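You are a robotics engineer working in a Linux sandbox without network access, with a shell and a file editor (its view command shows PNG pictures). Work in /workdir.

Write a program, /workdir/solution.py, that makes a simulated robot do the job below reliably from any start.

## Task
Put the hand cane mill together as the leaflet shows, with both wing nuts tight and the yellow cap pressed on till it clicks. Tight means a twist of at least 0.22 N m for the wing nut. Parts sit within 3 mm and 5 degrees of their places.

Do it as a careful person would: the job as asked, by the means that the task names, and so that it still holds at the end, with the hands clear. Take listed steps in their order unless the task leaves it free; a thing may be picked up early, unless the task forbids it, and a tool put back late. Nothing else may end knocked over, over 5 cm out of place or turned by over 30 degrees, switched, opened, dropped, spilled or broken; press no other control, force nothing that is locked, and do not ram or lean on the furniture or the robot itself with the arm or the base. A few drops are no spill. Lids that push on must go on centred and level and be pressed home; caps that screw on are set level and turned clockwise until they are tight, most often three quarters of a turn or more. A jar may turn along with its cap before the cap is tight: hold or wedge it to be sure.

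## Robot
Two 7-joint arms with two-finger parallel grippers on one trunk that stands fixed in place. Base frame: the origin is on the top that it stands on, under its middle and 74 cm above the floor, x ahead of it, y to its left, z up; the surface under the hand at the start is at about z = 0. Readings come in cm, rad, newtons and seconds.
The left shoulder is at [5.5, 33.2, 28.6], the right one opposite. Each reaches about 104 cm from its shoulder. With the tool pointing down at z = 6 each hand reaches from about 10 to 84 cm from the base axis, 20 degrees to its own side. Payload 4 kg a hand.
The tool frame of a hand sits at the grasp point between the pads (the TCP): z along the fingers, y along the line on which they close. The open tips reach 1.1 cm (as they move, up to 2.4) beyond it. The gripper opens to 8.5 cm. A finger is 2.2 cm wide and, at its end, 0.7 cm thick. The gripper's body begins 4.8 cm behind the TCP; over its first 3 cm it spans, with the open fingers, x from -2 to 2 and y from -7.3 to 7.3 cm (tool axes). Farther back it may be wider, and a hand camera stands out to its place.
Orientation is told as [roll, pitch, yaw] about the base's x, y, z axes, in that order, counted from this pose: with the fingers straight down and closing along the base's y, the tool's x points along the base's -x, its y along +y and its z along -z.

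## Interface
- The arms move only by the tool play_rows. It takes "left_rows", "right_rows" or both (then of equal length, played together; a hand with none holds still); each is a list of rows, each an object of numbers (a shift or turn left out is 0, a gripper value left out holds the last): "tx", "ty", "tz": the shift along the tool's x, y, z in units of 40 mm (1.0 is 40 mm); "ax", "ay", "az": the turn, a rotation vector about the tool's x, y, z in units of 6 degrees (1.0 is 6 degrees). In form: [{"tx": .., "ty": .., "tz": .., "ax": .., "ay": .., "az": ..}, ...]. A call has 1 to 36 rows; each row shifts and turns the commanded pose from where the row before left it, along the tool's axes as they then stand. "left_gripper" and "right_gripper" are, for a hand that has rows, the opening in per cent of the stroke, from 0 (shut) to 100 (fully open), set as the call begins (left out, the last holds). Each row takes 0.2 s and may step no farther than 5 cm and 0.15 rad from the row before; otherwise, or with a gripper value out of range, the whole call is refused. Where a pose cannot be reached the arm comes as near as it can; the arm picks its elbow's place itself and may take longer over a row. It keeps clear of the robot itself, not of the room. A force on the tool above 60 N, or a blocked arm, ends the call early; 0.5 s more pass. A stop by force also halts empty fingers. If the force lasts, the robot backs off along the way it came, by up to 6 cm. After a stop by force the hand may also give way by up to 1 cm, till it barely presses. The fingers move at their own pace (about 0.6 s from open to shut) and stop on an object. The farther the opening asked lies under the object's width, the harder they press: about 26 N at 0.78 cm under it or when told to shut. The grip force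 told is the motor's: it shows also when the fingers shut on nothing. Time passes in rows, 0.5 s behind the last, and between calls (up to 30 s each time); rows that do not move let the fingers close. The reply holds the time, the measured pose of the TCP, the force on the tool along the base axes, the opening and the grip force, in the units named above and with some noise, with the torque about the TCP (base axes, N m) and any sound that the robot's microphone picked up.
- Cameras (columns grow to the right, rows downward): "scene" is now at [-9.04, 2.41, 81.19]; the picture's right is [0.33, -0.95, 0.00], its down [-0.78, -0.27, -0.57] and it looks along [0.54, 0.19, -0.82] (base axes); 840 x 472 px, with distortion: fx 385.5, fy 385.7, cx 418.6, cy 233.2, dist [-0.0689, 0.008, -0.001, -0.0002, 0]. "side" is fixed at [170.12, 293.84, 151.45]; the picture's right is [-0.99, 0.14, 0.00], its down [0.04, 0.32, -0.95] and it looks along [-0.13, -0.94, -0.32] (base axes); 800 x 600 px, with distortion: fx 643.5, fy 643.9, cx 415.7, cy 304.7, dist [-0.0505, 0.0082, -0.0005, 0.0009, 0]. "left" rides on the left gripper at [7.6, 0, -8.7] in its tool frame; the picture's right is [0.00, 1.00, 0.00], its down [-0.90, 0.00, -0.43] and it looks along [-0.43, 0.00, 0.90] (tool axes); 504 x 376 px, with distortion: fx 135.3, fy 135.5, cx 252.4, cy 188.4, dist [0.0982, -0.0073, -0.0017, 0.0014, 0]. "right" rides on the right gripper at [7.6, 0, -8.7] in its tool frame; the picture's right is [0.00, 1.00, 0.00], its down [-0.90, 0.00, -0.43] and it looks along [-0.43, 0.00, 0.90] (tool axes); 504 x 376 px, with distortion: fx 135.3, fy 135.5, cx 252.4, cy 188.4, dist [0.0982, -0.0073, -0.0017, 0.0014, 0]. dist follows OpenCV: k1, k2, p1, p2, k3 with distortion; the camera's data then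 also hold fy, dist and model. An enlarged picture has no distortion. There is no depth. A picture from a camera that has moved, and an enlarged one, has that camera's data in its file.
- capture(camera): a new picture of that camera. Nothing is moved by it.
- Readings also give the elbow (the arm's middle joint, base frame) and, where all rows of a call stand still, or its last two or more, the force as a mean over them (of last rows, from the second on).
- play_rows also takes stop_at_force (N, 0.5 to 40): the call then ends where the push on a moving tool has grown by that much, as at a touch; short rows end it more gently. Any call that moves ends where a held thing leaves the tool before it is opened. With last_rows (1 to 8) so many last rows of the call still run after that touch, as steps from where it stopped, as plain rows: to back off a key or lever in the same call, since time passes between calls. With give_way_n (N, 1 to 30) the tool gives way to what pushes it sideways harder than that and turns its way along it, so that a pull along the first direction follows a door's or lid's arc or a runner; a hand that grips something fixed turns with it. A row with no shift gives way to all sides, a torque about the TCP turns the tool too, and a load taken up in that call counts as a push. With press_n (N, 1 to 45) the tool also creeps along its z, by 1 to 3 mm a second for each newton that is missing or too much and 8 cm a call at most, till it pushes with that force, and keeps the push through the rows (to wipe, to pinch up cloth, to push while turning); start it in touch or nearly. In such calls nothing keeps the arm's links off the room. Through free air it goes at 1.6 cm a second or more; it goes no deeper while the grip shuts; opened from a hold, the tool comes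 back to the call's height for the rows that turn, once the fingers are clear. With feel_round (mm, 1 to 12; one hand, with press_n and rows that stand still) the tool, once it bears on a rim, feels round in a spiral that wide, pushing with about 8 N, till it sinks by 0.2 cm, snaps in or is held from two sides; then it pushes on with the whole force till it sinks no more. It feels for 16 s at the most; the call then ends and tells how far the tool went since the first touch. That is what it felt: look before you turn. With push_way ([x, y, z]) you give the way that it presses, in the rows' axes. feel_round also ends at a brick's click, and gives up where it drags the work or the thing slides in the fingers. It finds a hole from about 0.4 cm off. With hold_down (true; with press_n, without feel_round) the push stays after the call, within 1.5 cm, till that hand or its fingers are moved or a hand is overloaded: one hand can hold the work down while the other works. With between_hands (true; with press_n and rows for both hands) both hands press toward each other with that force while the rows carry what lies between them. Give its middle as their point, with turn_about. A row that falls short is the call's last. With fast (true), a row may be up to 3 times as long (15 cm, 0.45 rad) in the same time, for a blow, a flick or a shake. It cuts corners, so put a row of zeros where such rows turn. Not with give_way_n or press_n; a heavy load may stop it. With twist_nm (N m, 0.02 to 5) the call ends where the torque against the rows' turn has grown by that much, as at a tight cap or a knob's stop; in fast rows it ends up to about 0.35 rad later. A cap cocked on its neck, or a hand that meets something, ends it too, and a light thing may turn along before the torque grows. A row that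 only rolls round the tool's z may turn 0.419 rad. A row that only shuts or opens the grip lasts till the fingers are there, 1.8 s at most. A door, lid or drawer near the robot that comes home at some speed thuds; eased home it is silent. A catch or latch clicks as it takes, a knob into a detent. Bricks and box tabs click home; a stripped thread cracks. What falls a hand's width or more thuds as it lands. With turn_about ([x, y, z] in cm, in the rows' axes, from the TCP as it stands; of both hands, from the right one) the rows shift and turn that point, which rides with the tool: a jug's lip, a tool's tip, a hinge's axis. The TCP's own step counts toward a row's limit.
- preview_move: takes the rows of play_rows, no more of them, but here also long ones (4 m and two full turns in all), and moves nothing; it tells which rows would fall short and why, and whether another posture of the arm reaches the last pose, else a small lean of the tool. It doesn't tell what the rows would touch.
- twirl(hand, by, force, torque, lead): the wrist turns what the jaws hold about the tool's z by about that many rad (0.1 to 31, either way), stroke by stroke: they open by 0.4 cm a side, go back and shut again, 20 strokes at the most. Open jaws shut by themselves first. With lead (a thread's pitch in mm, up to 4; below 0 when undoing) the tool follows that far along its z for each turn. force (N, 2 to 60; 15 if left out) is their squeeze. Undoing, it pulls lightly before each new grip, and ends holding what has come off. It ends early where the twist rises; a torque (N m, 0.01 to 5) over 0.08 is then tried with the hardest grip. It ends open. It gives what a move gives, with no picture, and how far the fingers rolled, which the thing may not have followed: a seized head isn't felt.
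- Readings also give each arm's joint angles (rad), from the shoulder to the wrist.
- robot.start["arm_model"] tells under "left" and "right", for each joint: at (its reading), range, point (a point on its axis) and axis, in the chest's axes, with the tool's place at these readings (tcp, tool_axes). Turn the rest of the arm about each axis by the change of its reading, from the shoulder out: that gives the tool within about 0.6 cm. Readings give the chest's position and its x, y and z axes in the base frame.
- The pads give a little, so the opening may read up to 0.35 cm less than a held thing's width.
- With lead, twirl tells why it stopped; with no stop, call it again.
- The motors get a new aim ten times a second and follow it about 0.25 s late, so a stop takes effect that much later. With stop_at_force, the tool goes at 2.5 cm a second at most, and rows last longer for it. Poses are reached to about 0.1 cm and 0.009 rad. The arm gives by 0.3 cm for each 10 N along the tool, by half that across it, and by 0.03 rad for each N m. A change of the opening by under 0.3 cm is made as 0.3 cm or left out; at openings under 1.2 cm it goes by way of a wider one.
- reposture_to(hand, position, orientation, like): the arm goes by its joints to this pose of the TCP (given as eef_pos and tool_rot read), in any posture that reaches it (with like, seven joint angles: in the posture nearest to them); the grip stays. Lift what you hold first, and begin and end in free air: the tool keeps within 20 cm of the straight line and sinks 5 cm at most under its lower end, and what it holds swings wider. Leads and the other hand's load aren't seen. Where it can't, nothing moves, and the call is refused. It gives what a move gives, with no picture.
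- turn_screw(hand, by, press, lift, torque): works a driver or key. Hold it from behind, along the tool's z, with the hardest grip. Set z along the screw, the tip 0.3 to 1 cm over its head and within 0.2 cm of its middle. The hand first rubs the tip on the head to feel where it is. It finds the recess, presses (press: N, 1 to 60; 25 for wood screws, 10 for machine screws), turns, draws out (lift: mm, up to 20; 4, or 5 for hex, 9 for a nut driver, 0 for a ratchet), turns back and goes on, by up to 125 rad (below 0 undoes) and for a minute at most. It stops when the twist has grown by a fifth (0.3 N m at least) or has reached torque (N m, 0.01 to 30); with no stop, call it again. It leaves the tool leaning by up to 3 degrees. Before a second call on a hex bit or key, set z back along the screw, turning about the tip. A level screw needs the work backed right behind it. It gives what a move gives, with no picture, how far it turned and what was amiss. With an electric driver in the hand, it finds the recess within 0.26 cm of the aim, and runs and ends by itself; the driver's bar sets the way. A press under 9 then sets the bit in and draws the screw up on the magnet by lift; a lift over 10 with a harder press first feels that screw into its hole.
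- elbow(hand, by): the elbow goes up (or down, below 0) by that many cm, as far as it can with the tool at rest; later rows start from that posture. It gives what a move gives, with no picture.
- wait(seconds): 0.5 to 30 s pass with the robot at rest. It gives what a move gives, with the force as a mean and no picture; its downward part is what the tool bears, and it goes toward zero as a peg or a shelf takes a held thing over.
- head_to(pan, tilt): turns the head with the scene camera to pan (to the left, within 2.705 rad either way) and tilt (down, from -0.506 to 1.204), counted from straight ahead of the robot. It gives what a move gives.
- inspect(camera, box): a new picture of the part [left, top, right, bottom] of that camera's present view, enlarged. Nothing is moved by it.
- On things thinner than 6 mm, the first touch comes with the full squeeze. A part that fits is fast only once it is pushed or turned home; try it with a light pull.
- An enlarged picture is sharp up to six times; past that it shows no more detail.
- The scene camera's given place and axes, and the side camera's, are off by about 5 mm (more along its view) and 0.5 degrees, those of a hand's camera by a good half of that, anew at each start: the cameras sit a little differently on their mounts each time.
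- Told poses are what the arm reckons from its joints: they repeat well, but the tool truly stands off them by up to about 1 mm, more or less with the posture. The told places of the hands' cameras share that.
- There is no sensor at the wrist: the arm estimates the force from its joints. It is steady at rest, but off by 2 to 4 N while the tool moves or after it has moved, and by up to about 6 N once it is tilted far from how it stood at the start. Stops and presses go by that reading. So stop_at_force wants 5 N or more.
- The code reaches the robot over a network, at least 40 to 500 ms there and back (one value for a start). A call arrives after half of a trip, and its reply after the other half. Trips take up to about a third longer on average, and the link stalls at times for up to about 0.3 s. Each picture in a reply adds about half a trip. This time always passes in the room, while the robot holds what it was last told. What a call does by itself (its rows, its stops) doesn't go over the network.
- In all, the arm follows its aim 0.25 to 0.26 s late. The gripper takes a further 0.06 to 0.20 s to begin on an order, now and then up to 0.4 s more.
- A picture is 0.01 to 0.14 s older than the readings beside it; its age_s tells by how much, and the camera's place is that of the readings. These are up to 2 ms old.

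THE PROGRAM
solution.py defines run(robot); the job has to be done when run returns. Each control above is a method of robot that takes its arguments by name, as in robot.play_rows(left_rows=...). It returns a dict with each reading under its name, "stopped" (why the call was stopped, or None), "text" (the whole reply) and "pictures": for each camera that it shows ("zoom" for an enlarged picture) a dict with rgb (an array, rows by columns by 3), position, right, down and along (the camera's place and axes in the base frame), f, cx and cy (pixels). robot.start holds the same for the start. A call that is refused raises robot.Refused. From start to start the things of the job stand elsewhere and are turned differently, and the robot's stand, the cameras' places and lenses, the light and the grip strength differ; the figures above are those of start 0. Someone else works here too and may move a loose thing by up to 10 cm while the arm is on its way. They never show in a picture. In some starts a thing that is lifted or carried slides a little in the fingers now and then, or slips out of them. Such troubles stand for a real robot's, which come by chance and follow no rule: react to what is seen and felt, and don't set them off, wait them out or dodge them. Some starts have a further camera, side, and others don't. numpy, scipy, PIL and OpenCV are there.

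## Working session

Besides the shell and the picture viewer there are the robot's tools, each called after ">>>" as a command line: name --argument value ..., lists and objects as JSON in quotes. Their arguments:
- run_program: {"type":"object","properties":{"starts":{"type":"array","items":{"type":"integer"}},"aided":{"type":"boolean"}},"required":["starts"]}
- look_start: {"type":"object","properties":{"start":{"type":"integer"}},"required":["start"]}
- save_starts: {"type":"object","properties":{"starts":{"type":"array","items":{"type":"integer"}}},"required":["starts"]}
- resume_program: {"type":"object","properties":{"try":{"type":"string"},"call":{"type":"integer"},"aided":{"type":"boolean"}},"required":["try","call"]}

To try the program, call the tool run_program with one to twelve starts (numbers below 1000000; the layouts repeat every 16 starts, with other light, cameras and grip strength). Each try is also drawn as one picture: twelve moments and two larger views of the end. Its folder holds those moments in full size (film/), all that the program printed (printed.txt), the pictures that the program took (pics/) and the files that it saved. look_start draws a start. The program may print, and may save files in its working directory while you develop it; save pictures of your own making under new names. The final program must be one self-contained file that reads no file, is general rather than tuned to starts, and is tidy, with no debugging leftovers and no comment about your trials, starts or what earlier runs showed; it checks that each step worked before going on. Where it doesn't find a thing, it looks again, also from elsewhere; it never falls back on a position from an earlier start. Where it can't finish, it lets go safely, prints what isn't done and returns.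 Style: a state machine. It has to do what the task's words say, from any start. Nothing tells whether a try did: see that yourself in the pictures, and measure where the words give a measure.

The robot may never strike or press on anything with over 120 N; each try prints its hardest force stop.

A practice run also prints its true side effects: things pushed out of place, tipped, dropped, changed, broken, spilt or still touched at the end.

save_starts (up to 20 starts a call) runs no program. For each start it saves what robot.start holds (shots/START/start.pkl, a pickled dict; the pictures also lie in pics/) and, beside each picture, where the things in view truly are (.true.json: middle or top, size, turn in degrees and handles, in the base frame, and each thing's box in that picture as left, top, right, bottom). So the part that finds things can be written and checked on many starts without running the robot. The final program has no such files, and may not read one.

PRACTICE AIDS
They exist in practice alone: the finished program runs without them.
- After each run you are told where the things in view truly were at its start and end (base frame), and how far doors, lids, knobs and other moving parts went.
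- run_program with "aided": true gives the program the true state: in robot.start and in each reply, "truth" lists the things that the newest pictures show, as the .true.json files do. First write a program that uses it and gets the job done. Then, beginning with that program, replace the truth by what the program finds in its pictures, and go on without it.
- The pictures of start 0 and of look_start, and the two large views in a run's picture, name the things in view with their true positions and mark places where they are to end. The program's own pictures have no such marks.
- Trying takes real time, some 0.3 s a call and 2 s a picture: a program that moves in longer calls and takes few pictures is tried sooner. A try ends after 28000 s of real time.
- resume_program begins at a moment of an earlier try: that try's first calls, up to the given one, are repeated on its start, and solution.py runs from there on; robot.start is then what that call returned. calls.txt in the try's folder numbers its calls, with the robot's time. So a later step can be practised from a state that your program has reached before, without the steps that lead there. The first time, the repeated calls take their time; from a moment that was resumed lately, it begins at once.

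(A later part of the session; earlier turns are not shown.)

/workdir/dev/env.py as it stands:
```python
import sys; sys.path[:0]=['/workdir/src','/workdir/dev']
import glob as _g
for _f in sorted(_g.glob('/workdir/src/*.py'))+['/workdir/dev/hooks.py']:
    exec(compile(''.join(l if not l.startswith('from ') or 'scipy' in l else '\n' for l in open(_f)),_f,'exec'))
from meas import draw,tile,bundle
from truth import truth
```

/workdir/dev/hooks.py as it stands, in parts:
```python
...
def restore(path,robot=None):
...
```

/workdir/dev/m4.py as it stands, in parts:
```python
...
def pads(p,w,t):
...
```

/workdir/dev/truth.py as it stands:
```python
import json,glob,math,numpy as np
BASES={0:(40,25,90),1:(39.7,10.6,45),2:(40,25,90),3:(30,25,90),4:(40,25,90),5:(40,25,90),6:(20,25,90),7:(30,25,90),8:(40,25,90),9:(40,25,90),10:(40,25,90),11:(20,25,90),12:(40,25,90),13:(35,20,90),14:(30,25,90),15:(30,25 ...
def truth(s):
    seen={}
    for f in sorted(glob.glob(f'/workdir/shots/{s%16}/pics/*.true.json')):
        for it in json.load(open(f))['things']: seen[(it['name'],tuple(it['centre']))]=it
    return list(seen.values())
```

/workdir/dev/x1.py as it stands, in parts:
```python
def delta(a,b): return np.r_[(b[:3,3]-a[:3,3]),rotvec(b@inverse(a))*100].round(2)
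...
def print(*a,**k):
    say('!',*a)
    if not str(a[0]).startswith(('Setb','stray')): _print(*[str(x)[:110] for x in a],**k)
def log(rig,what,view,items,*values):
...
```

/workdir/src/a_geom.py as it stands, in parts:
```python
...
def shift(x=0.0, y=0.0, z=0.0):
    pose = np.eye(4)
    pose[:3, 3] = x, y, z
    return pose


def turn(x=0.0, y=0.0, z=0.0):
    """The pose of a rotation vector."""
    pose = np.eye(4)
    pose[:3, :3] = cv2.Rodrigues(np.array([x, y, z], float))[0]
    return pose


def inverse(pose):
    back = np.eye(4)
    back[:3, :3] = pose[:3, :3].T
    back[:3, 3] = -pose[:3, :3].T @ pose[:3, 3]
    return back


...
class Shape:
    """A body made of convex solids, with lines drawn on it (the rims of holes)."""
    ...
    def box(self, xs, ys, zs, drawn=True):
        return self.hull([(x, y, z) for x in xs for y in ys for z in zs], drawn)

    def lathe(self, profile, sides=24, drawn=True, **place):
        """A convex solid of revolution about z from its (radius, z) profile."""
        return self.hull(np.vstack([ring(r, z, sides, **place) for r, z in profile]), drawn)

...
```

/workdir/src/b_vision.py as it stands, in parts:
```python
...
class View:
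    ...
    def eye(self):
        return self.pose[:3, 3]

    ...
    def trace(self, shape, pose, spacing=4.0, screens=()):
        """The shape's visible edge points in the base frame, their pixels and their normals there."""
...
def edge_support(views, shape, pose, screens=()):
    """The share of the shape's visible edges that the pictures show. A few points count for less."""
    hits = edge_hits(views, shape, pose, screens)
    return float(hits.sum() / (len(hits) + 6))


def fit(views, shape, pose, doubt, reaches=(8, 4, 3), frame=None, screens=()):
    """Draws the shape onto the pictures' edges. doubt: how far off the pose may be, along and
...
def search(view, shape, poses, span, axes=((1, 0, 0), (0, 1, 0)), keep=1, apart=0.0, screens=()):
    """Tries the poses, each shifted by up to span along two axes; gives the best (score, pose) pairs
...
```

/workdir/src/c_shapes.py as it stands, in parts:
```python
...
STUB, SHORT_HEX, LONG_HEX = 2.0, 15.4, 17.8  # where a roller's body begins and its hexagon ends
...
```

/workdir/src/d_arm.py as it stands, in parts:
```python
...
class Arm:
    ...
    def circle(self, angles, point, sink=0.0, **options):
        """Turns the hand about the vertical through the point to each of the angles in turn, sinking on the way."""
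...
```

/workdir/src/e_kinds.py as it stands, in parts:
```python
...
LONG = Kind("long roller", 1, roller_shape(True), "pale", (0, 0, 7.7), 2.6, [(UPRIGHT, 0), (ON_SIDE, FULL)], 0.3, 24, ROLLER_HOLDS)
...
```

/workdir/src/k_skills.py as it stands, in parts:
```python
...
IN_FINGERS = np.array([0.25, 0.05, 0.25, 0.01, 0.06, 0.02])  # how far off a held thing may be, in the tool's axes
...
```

View /tmp/m.png

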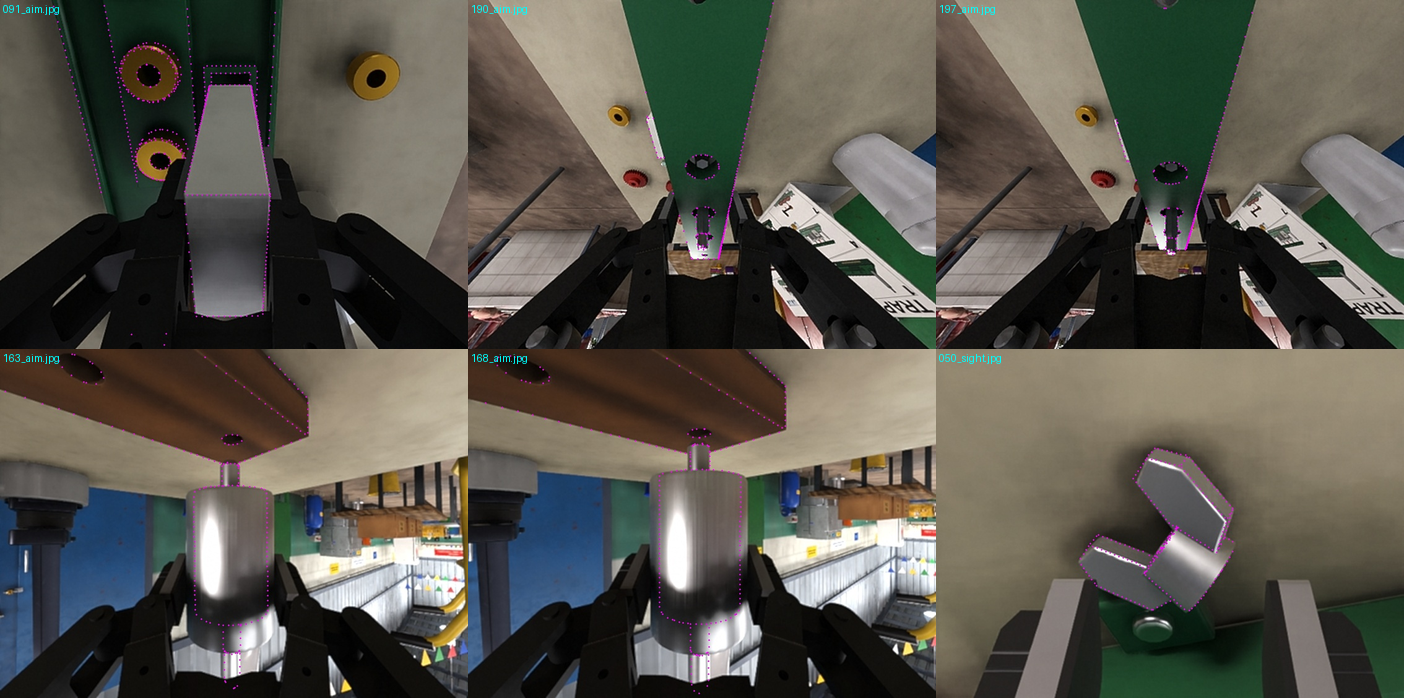

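```bash
cd /workdir && grep -n "^def delta" dev/x1.py >/dev/null && (grep "^def delta" dev/x1.py >> dev/hooks.py; sed -i '/^def delta/d' dev/x1.py); cat > /tmp/t.py <<'EOF'
exec(open('/workdir/dev/env.py').read())
ims=[]
for f,d in (('034_start0/160',(-.51,.11,1.8,-.0076,-.032,-.011)),('034_start4/219',(-.05,-.01,.05,.0067,.0019,.0033)),('034_start11/111',(.03,-.03,-.08,-.001,-.029,-.0014))):
    view,items=restore(f'/workdir/runs/{f}_check.pkl'); shape,found=items[0]
    tool=view.screens[0][1]; pads=tool@shift(z=1.2)
    prior=pads@inverse(shift(*d[:3])@turn(*d[3:]))@inverse(pads)@found
    im=view.rgb.copy()
    for u,v in view.trace(shape,prior,5.0)[1]: cv2.circle(im,(int(round(u)),int(round(v))),1,(255,0,255),-1)
    ims.append(im[:,110:-110,::-1])
cv2.imwrite('/tmp/m.png',cv2.resize(np.hstack(ims),None,fx=1.7,fy=1.7,interpolation=cv2.INTER_CUBIC))
EOF
python3 /tmp/t.py
```

```text
(no output)
```

View /tmp/m.png

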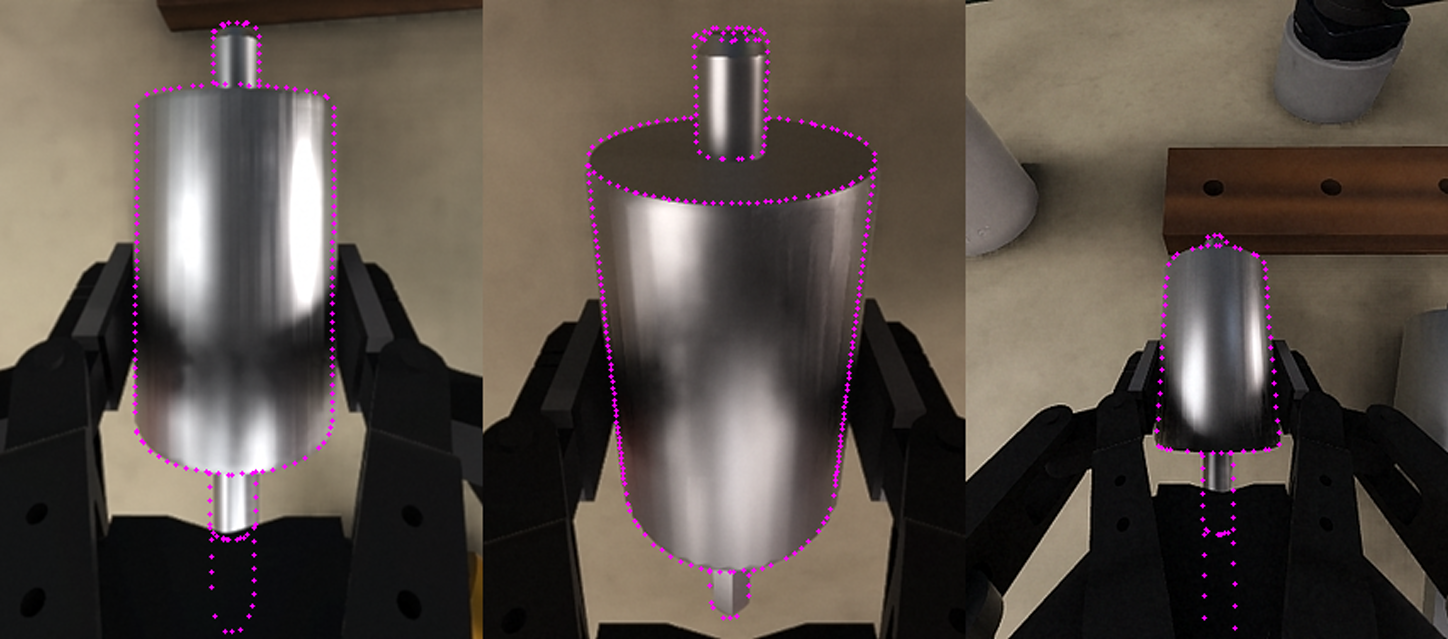

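```bash
cd /workdir && cat > dev/t_check.py <<'EOF'
exec(open('/workdir/dev/env.py').read())
import glob,re
def checks(pattern,test):
    for d in sorted(glob.glob('/workdir/runs/'+pattern)):
        first=None
        for l in open(d+'/log.txt'):
            w=l.split()
            if len(w)>1 and w[1]=='CHOOSE': first=None; kind=l
            if len(w)>1 and w[1]=='check' and test(kind,float(w[-2])):
                v=[float(x) for x in re.search(r'\[(.*)\]',l).group(1).split()]
                view,items=restore(f'{d}/{int(w[0]):03d}_check.pkl'); shape,found=items[0]
                tool=view.screens[0][1]; pads=tool@shift(z=1.2)
                prior=pads@inverse(shift(*v[:3])@turn(*np.array(v[3:])/100))@inverse(pads)@found
                if first is None: first=inverse(tool)@prior
                yield d.split('/')[-1]+'/'+w[0],view,shape,tool@first,pads,found
EOF
cat > /tmp/t.py <<'EOF'
exec(open('/workdir/dev/t_check.py').read())
PALM=Shape().box((-2,2),(-3.8,3.8),(-8.8,-4.8),False)
def rs(long,r):
    top = LONG_HEX if long else SHORT_HEX
    shape = Shape().lathe([(0.5, 0), (0.6, 0.1), (0.6, STUB - 0.01)]).lathe([(r, STUB), (r, 10.0)], 32)
    shape.lathe([(0.6, 10.01), (0.6, 12.9)]).lathe([(0.55, 12.91), (0.55, top - 0.4), (0.385, top)])
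    return shape.lathe([(0.4, top + 0.01), (0.4, 18.68), (0.28, 18.8)]) if long else shape
R=(2.47,2.51,2.55,2.59,2.63); S={(l,r):rs(l,r) for l in (0,1) for r in R}
n=0
for name,view,shape,prior,pads,found in checks('034*',lambda k,w:'roller' in k and w>4.5):
    view.screens.append((PALM,view.screens[0][1])); o=[]
    for r in R:
        sh=S[shape is LONG.shape,r]; p=fit([view],sh,prior,IN_FINGERS,(8,5,3),pads); o.append(edge_support([view],sh,p))
        if r==2.55: d=delta(np.eye(4),inverse(pads)@p@inverse(prior)@pads)
    n+=1
    if n%2 or n<8: print(name,np.array(o),d,round(edge_support([view],shape,found),2))
EOF
python3 /tmp/t.py
```

```text
034_start0/160 [0.682 0.583 0.633 0.709 0.738] [-0.05  0.02  0.04  0.47  2.04 -0.39] 0.63
034_start0/163 [0.618 0.696 0.758 0.789 0.816] [-0.03  0.03  0.02  0.4   2.26 -0.55] 0.58
034_start0/168 [0.737 0.725 0.767 0.784 0.765] [ 0.04  0.03 -0.01  0.3   6.47 -0.62] 0.53
034_start0/197 [0.567 0.576 0.66  0.736 0.761] [-0.17  0.07  0.12 -0.04 -3.29  1.61] 0.52
034_start0/202 [0.711 0.743 0.758 0.776 0.79 ] [ 0.01  0.03 -0.01  0.3   6.97 -0.58] 0.53
034_start0/230 [0.776 0.758 0.782 0.817 0.848] [ 0.    0.02 -0.01  0.37  7.79 -0.38] 0.52
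034_start0/234 [0.63  0.592 0.606 0.677 0.666] [-0.19  0.06  0.15 -0.3  -1.25  2.06] 0.49
034_start0/250 [0.65  0.699 0.769 0.779 0.792] [-0.03  0.03  0.03  0.17 -0.32  0.35] 0.71
034_start0/257 [0.673 0.71  0.754 0.787 0.808] [ 0.01  0.02 -0.05  0.35 -5.63 -0.31] 0.7
034_start11/113 [0.409 0.44  0.472 0.378 0.386] [ 0.44 -0.03  0.09  0.05 -5.61 -0.14] 0.46
034_start11/144 [0.737 0.762 0.768 0.789 0.77 ] [ 0.02 -0.04 -0.12 -0.01 -0.88 -0.66] 0.65
034_start11/150 [0.796 0.814 0.812 0.814 0.859] [-0.08 -0.05 -0.06  0.09  0.55 -1.15] 0.72
034_start11/185 [0.835 0.84  0.819 0.823 0.833] [-0.09 -0.05 -0.14  0.01  0.17 -1.08] 0.73
034_start11/214 [0.856 0.852 0.866 0.867 0.861] [-0.09 -0.06 -0.11  0.04  1.02 -1.06] 0.73
034_start11/232 [0.66  0.793 0.805 0.834 0.866] [-0.01 -0.02 -0.2   0.   -0.3  -0.69] 0.66
034_start11/239 [0.814 0.814 0.824 0.819 0.835] [-0.02 -0.03 -0.37  0.03 -4.27 -0.83] 0.61
034_start11/268 [0.859 0.865 0.861 0.85  0.878] [-0.   -0.03 -0.32  0.03 -1.34 -0.71] 0.75
034_start11/302 [0.812 0.803 0.799 0.79  0.781] [-0.03 -0.03 -0.36 -0.01 -3.34 -0.49] 0.76
034_start11/319 [0.809 0.793 0.818 0.828 0.845] [ 0.01  0.02 -0.2   0.07 -0.7  -0.08] 0.71
034_start11/328 [0.85  0.86  0.858 0.854 0.856] [ 0.03  0.   -0.32 -0.02 -2.32 -0.15] 0.84
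034_start4/221 [0.662 0.679 0.676 0.713 0.752] [-0.06 -0.02  0.07  0.7  -0.13  0.71] 0.66
034_start8/158 [0.801 0.785 0.814 0.86  0.893] [-0.01 -0.04  0.07  0.29  4.93 -1.75] 0.79
```

```bash
cd /workdir && wc -l src/*.py dev/*.py | tail -60 && cat src/a_geom.py src/b_vision.py
```

```text
   157 src/a_geom.py
   204 src/b_vision.py
   139 src/c_shapes.py
   184 src/d_arm.py
   115 src/e_kinds.py
   148 src/f_find.py
   129 src/g_world.py
   143 src/h_plan.py
   153 src/i_rig.py
    43 src/j_seats.py
   259 src/k_skills.py
   146 src/l_job.py
    12 dev/build.py
    12 dev/data.py
    44 dev/e1.py
    18 dev/e2.py
    14 dev/e3.py
    17 dev/e4.py
    10 dev/e5.py
     6 dev/env.py
     6 dev/exp_head.py
    18 dev/fake.py
    31 dev/hooks.py
    30 dev/kin.py
    61 dev/lib0.py
    20 dev/m1.py
    30 dev/m2.py
    47 dev/m3.py
    50 dev/m4.py
    39 dev/m5.py
    29 dev/m6.py
    61 dev/meas.py
    13 dev/mont.py
    21 dev/ov.py
     4 dev/r.py
     4 dev/sub.py
    19 dev/sum.py
    15 dev/t_check.py
    14 dev/t_crop.py
    36 dev/t_find.py
    16 dev/t_free.py
    21 dev/t_holds.py
    13 dev/t_map.py
    33 dev/t_plan.py
    17 dev/t_why.py
    16 dev/tri.py
     7 dev/truth.py
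    30 dev/x1.py
     6 dev/x2.py
  2660 total
import contextlib
import functools
import itertools
import math

import cv2
import numpy as np
from scipy.spatial import ConvexHull
from scipy.spatial.transform import Rotation

# ----------------------------------------------------------------------------------------------
# Geometry. Lengths are in cm, angles in rad, poses are 4 x 4 matrices.
# ----------------------------------------------------------------------------------------------
PI = math.pi
UP = np.array([0.0, 0.0, 1.0])


def shift(x=0.0, y=0.0, z=0.0):
    pose = np.eye(4)
    pose[:3, 3] = x, y, z
    return pose


def turn(x=0.0, y=0.0, z=0.0):
    """The pose of a rotation vector."""
    pose = np.eye(4)
    pose[:3, :3] = cv2.Rodrigues(np.array([x, y, z], float))[0]
    return pose


def inverse(pose):
    back = np.eye(4)
    back[:3, :3] = pose[:3, :3].T
    back[:3, 3] = -pose[:3, :3].T @ pose[:3, 3]
    return back


def apply(pose, points):
    return np.asarray(points, float) @ pose[:3, :3].T + pose[:3, 3]


def rotvec(pose):
    return Rotation.from_matrix(pose[:3, :3]).as_rotvec()


def unit(vectors):
    vectors = np.asarray(vectors, float)
    return vectors / np.maximum(np.linalg.norm(vectors, axis=-1, keepdims=True), 1e-12)


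def wrap(angle, period=2 * PI):
    return (angle + period / 2) % period - period / 2


def heading(vector):
    return math.atan2(vector[1], vector[0])


def ring(radius, z, sides=24, phase=0.0, x=0.0, y=0.0):
    angles = phase + np.arange(sides) * 2 * PI / sides
    return np.c_[x + radius * np.cos(angles), y + radius * np.sin(angles), np.full(sides, float(z))]


class Shape:
    """A body made of convex solids, with lines drawn on it (the rims of holes)."""

    def __init__(self):
        self.solids = []
        self.corners = []
        self.edges = np.zeros((0, 13))  # two ends, the normals of both faces, sharp or not

    @property
    def girth(self):
        """Roughly the body's size."""
        return float(np.linalg.norm(np.ptp(np.vstack(self.corners), axis=0)))

    def hull(self, points, drawn=True):
        points = np.asarray(points, float)
        hull = ConvexHull(points)
        planes = hull.equations
        self.solids.append(planes[np.unique(planes.round(4) + 0.0, axis=0, return_index=True)[1]])
        self.corners.append(points[hull.vertices])
        rows = []
        for i, (triangle, neighbours) in enumerate(zip(hull.simplices, hull.neighbors)):
            for k, j in enumerate(neighbours):
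                bend = planes[i, :3] @ planes[j, :3]
                if drawn and i < j and bend < 0.99999:
                    a, b = points[np.delete(triangle, k)]
                    rows.append([*a, *b, *planes[i, :3], *planes[j, :3], bend < 0.8])
        if rows:
            self.edges = np.vstack([self.edges, rows])
        return self

    def box(self, xs, ys, zs, drawn=True):
        return self.hull([(x, y, z) for x in xs for y in ys for z in zs], drawn)

    def lathe(self, profile, sides=24, drawn=True, **place):
        """A convex solid of revolution about z from its (radius, z) profile."""
        return self.hull(np.vstack([ring(r, z, sides, **place) for r, z in profile]), drawn)

    def outline(self, points, normal):
        points = np.asarray(points, float)
        rows = [[*a, *b, *normal, *normal, 1] for a, b in zip(points, np.roll(points, 1, axis=0))]
        self.edges = np.vstack([self.edges, rows])
        return self

    def add(self, other, pose):
        """Takes in another body that stands at that pose."""
        self.solids += [planes @ inverse(pose) for planes in other.solids]
        self.corners += [apply(pose, corners) for corners in other.corners]
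        ends = apply(pose, other.edges[:, :6].reshape(-1, 3)).reshape(-1, 6)
        normals = (other.edges[:, 6:12].reshape(-1, 3) @ pose[:3, :3].T).reshape(-1, 6)
        self.edges = np.vstack([self.edges, np.c_[ends, normals, other.edges[:, 12]]])
        return self

    def cloud(self, spacing):
        """Its corners, and points spread over its faces."""
        points = []
        for corners in self.corners:
            for a, b, c in corners[ConvexHull(corners).simplices]:
                count = math.ceil(np.linalg.norm([b - a, c - a, c - b], axis=1).max() / spacing)
                points += [a + (b - a) * i / count + (c - a) * j / count for i in range(count + 1) for j in range(count + 1 - i)]
        points = np.vstack([*self.corners, points])
        return points[np.unique(np.round(points / spacing), axis=0, return_index=True)[1]]

    def hides(self, eye, points, skin=0.03):
        """Which points this body hides from the eye (both in its own frame)."""
        hidden = np.zeros(len(points), bool)
        for planes in self.solids:
            start = planes[:, :3] @ eye + planes[:, 3] + skin
            rate = (points - eye) @ planes[:, :3].T
            rate[np.abs(rate) < 1e-9] = 1e-9
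            crossing = -start / rate
            enters = np.where(rate < 0, crossing, 0).max(1)
            leaves = np.where(rate > 0, crossing, 1).min(1)
            hidden |= enters < leaves
        return hidden

    def seen_edges(self, eye, spacing):
        """Points and directions along the edges that face the eye, spaced by that angle."""
        a, b = self.edges[:, 0:3], self.edges[:, 3:6]
        sight = eye - a
        first = (self.edges[:, 6:9] * sight).sum(1) > 0
        second = (self.edges[:, 9:12] * sight).sum(1) > 0
        shows = (first != second) | (first & (self.edges[:, 12] > 0))
        a, along, sight = a[shows], (b - a)[shows], sight[shows]
        lengths = np.linalg.norm(np.cross(along, sight), axis=1) / (sight ** 2).sum(1) + 1e-9
        ends = np.cumsum(lengths)
        at = np.arange(spacing / 2, ends[-1] if len(ends) else 0, spacing)
        edge = np.searchsorted(ends, at)
        points = a[edge] + along[edge] * (1 - (ends[edge] - at) / lengths[edge])[:, None]
        return points, unit(along[edge])


def around(points, reach):
    """The points, each shifted by reach along and against the three axes."""
    return (np.reshape(points, (-1, 1, 3)) + reach * np.vstack([np.eye(3), -np.eye(3)])).reshape(-1, 3)
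from a_geom import *  # DEV


# ----------------------------------------------------------------------------------------------
# Pictures, and fitting shapes to their edges
# ----------------------------------------------------------------------------------------------
def camera_pose(data):
    pose = shift(*data["position"])
    axes = np.column_stack([data["right"], data["down"], data["along"]])
    pose[:3, :3] = Rotation.from_matrix(axes).as_matrix()
    return pose


class View:
    """A picture without distortion, with its camera's pose and the bodies that may stand in its way."""

    def __init__(self, data, pose, screens=()):
        self.rgb = data["rgb"]
        self.focal, self.middle = data["f"], np.array([data["cx"], data["cy"]])
        if "dist" in data:
            lens = np.array([[self.focal, 0, data["cx"]], [0, self.focal, data["cy"]], [0, 0, 1]])
            self.rgb = cv2.undistort(self.rgb, lens, np.array(data["dist"], float))
        self.pose = pose
        self.screens = list(screens)
        self.size = np.array(self.rgb.shape[1::-1])
        self.smooth = cv2.GaussianBlur(self.rgb.astype(np.float32), (0, 0), 0.8)
        self.fields = {}

    @property
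    def eye(self):
        return self.pose[:3, 3]

    def pixels(self, points):
        local = (np.asarray(points, float) - self.eye) @ self.pose[:3, :3]
        return self.middle + self.focal * local[..., :2] / np.maximum(local[..., 2:], 1e-3)

    def scale(self, point):
        """Pixels to a cm at that point."""
        return self.focal / max((point - self.eye) @ self.pose[:3, 2], 3.0)

    def rays(self, pixels):
        flat = (np.asarray(pixels, float) - self.middle) / self.focal
        return np.concatenate([flat, np.ones_like(flat[..., :1])], -1) @ self.pose[:3, :3].T

    def on_level(self, pixels, z):
        rays = self.rays(pixels)
        return self.eye + rays * ((z - self.eye[2]) / np.minimum(rays[..., 2:], -1e-3))

    def holds(self, pixels, border=3):
        return ((pixels > border) & (pixels < self.size - 1 - border)).all(-1)

    def sample(self, pixels, image=None):
        pixels = np.asarray(pixels, np.float32)
        return cv2.remap(self.smooth if image is None else image, pixels[..., 0], pixels[..., 1],
                         cv2.INTER_LINEAR, borderMode=cv2.BORDER_REPLICATE)

    def clear(self, points, screens=()):
        """Which points lie in the picture with nothing known in front of them."""
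        free = self.holds(self.pixels(points))
        for shape, pose in [*self.screens, *screens]:
            back = inverse(pose)
            free[free] = ~shape.hides(apply(back, self.eye), apply(back, points[free]))
        return free

    def cover(self, shape, pose, border=0):
        """The pixels that the shape covers, with a border of so many pixels."""
        mask = np.zeros(self.size[::-1], np.uint8)
        for corners in shape.corners:
            pixels = np.clip(self.pixels(apply(pose, corners)), -5000, 5000)
            cv2.fillConvexPoly(mask, cv2.convexHull(np.round(pixels * 8).astype(np.int32)), 1, shift=3)
        return cv2.dilate(mask, np.ones((2 * border + 1,) * 2, np.uint8)) > 0

    def trace(self, shape, pose, spacing=4.0, screens=()):
        """The shape's visible edge points in the base frame, their pixels and their normals there."""
        points, along = shape.seen_edges(apply(inverse(pose), self.eye), spacing / self.focal)
        points, along = apply(pose, points), along @ pose[:3, :3].T
        free = self.clear(points, [(shape, pose), *screens])
        points, along = points[free], along[free]
        pixels = self.pixels(points)
        tangents = unit(self.pixels(points + 0.01 * along) - pixels)
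        return points, pixels, tangents[:, ::-1] * (1, -1)

    def edge_field(self, blur):
        """For each pixel, the way its colour changes as a doubled angle, as long as the edge is clear."""
        level = max(0, round(2 * math.log2(max(blur, 1.0))))
        if level not in self.fields:
            blur = 2 ** (level / 2)
            image = cv2.GaussianBlur(self.smooth, (0, 0), 0.45 * blur)
            across, down = (cv2.Sobel(image, cv2.CV_32F, k, 1 - k, scale=1 / 8) for k in (1, 0))
            field = np.dstack([(across ** 2 - down ** 2).sum(2), 2 * (across * down).sum(2)])
            floor = (2.5 + 0.03 * image.mean(2)) ** 2 / blur
            field /= (np.linalg.norm(field, axis=2) + floor)[..., None]
            self.fields[level] = cv2.GaussianBlur(field, (0, 0), 0.7 * blur)
        return self.fields[level]

    def edges_across(self, pixels, normals, reach):
        """Where the colour changes along each normal: offsets in pixels, and how clearly (0 to 1).
        The slow changes of shadows and edges that run another way don't count."""
        steps = np.arange(-reach - 5, reach + 6)
        line = pixels[:, None] + steps[None, :, None] * normals[:, None]
        tangents = normals[:, None, ::-1] * (1, -1)
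        left, middle, right = (self.sample(line + k * tangents) for k in (-2, 0, 2))
        colour = (left + middle + right) / 3
        change = np.linalg.norm(colour[:, 2:] - colour[:, :-2], axis=2) / 2
        before, at, after = change[:, 3:-5], change[:, 4:-4], change[:, 5:-3]
        peaks = (at >= before) & (at > after)
        offsets = steps[5:-5] + np.where(peaks, (after - before) / np.maximum(4 * at - 2 * before - 2 * after, 1e-6), 0)
        stray = 0.4 * np.minimum(change[:, :-8], change[:, 8:]) + 0.12 * np.linalg.norm(right - left, axis=2)[:, 5:-5]
        contrast = np.maximum(at - stray, 0) / (1.2 + 0.012 * colour[:, 5:-5].mean(2))
        return offsets, peaks * contrast ** 2 / (1 + contrast ** 2) * (1 + 0.15 * np.log1p(contrast))


def settle(slopes, offsets, strengths, reach, stiffness, so_far):
    """The small change of parameters that draws the edge points onto the picture's edges.
    Neighbouring points err alike, so all together count as no more than 80."""
    change = np.zeros(slopes.shape[1])
    for spread in np.geomspace(reach / 2, max(0.7, reach / 6), 10):
        pull = strengths * np.exp(-0.5 * ((offsets - (slopes @ change)[:, None]) / spread) ** 2)
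        total = pull.sum(1)
        weights = total / (total + 0.15) * min(1, 80 / len(total)) / spread ** 2
        aims = (pull * offsets).sum(1) / (total + 1e-9)
        normal = slopes.T @ (slopes * weights[:, None]) + np.diag(stiffness)
        change = np.linalg.solve(normal, slopes.T @ (weights * aims) - stiffness * so_far)
    return change


def moved(pose, change, frame):
    """The pose after a small shift and turn along the axes of frame, about its origin."""
    return frame @ shift(*change[:3]) @ turn(*change[3:]) @ inverse(frame) @ pose


def edge_slopes(view, points, pixels, normals, frame):
    """How far each edge point moves along its normal for each of the six changes in frame."""
    axes = frame[:3, :3].T
    motions = [*axes, *(np.cross(axis, points - frame[:3, 3]) for axis in axes)]
    return np.column_stack([((view.pixels(points + 1e-4 * motion) - pixels) * normals).sum(1) for motion in motions]) * 1e4


def edge_hits(views, shape, pose, screens=()):
    """For each visible edge point of the shape, how well it lies on an edge of the picture (0 to 1)."""
    hits = [np.zeros(0)]
    for view in views:
        _, pixels, normals = view.trace(shape, pose, 3.0, screens)
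        if len(pixels):
            offsets, strengths = view.edges_across(pixels, normals, 2)
            hits.append(np.minimum(1, strengths * np.exp(-0.5 * (offsets / 1.1) ** 2)).max(1))
    return np.concatenate(hits)


def edge_support(views, shape, pose, screens=()):
    """The share of the shape's visible edges that the pictures show. A few points count for less."""
    hits = edge_hits(views, shape, pose, screens)
    return float(hits.sum() / (len(hits) + 6))


def fit(views, shape, pose, doubt, reaches=(8, 4, 3), frame=None, screens=()):
    """Draws the shape onto the pictures' edges. doubt: how far off the pose may be, along and
    about the axes of frame (upright axes at the shape's origin if left out)."""
    frame = shift(*pose[:3, 3]) if frame is None else frame
    stiffness = 1 / np.maximum(doubt, 1e-6) ** 2
    total = np.zeros(6)
    for reach in reaches:
        slopes, offsets, strengths = [], [], []
        for view in views:
            points, pixels, normals = view.trace(shape, pose, 3.0, screens)
            if len(points):
                slopes.append(edge_slopes(view, points, pixels, normals, frame))
                offset, strength = view.edges_across(pixels, normals, reach)
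                offsets.append(offset)
                strengths.append(strength)
        if sum(map(len, slopes)) < 12:
            break
        change = settle(np.vstack(slopes), np.vstack(offsets), np.vstack(strengths), reach, stiffness, total)
        total += change
        pose = moved(pose, change, frame)
    return pose


def search(view, shape, poses, span, axes=((1, 0, 0), (0, 1, 0)), keep=1, apart=0.0, screens=()):
    """Tries the poses, each shifted by up to span along two axes; gives the best (score, pose) pairs
    that are turned by about so many rad apart."""
    axes = np.array(axes, float)
    scale = view.scale(poses[0][:3, 3])
    step = max(2.0 / scale, span / 9)
    line = np.arange(-round(span / step), round(span / step) + 1) * step
    grid = np.stack(np.meshgrid(line, line), -1).reshape(-1, 2)
    field = view.edge_field(step * scale / 2)
    spacing = max(3.0, shape.girth * scale / 45)
    results = []
    for pose in poses:
        points, pixels, normals = view.trace(shape, pose, spacing, screens)
        if len(points) < 12:
            continue
        motion = np.stack([view.pixels(points + axis) - view.pixels(points - axis) for axis in axes]) / 2
        tried = view.sample(pixels + np.tensordot(grid, motion, 1), field)
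        doubled = np.c_[normals[:, 0] ** 2 - normals[:, 1] ** 2, 2 * normals[:, 0] * normals[:, 1]]
        scores = np.maximum((tried * doubled).sum(2), 0).sum(1) / (len(points) + 8)
        best = scores.argmax()
        results.append((float(scores[best]), shift(*grid[best] @ axes) @ pose))
    kept = []
    for score, pose in sorted(results, key=lambda result: -result[0]):
        if len(kept) < keep and all(np.abs(pose - other)[:3, :3].max() >= apart for _, other in kept):
            kept.append((score, pose))
    return kept
```

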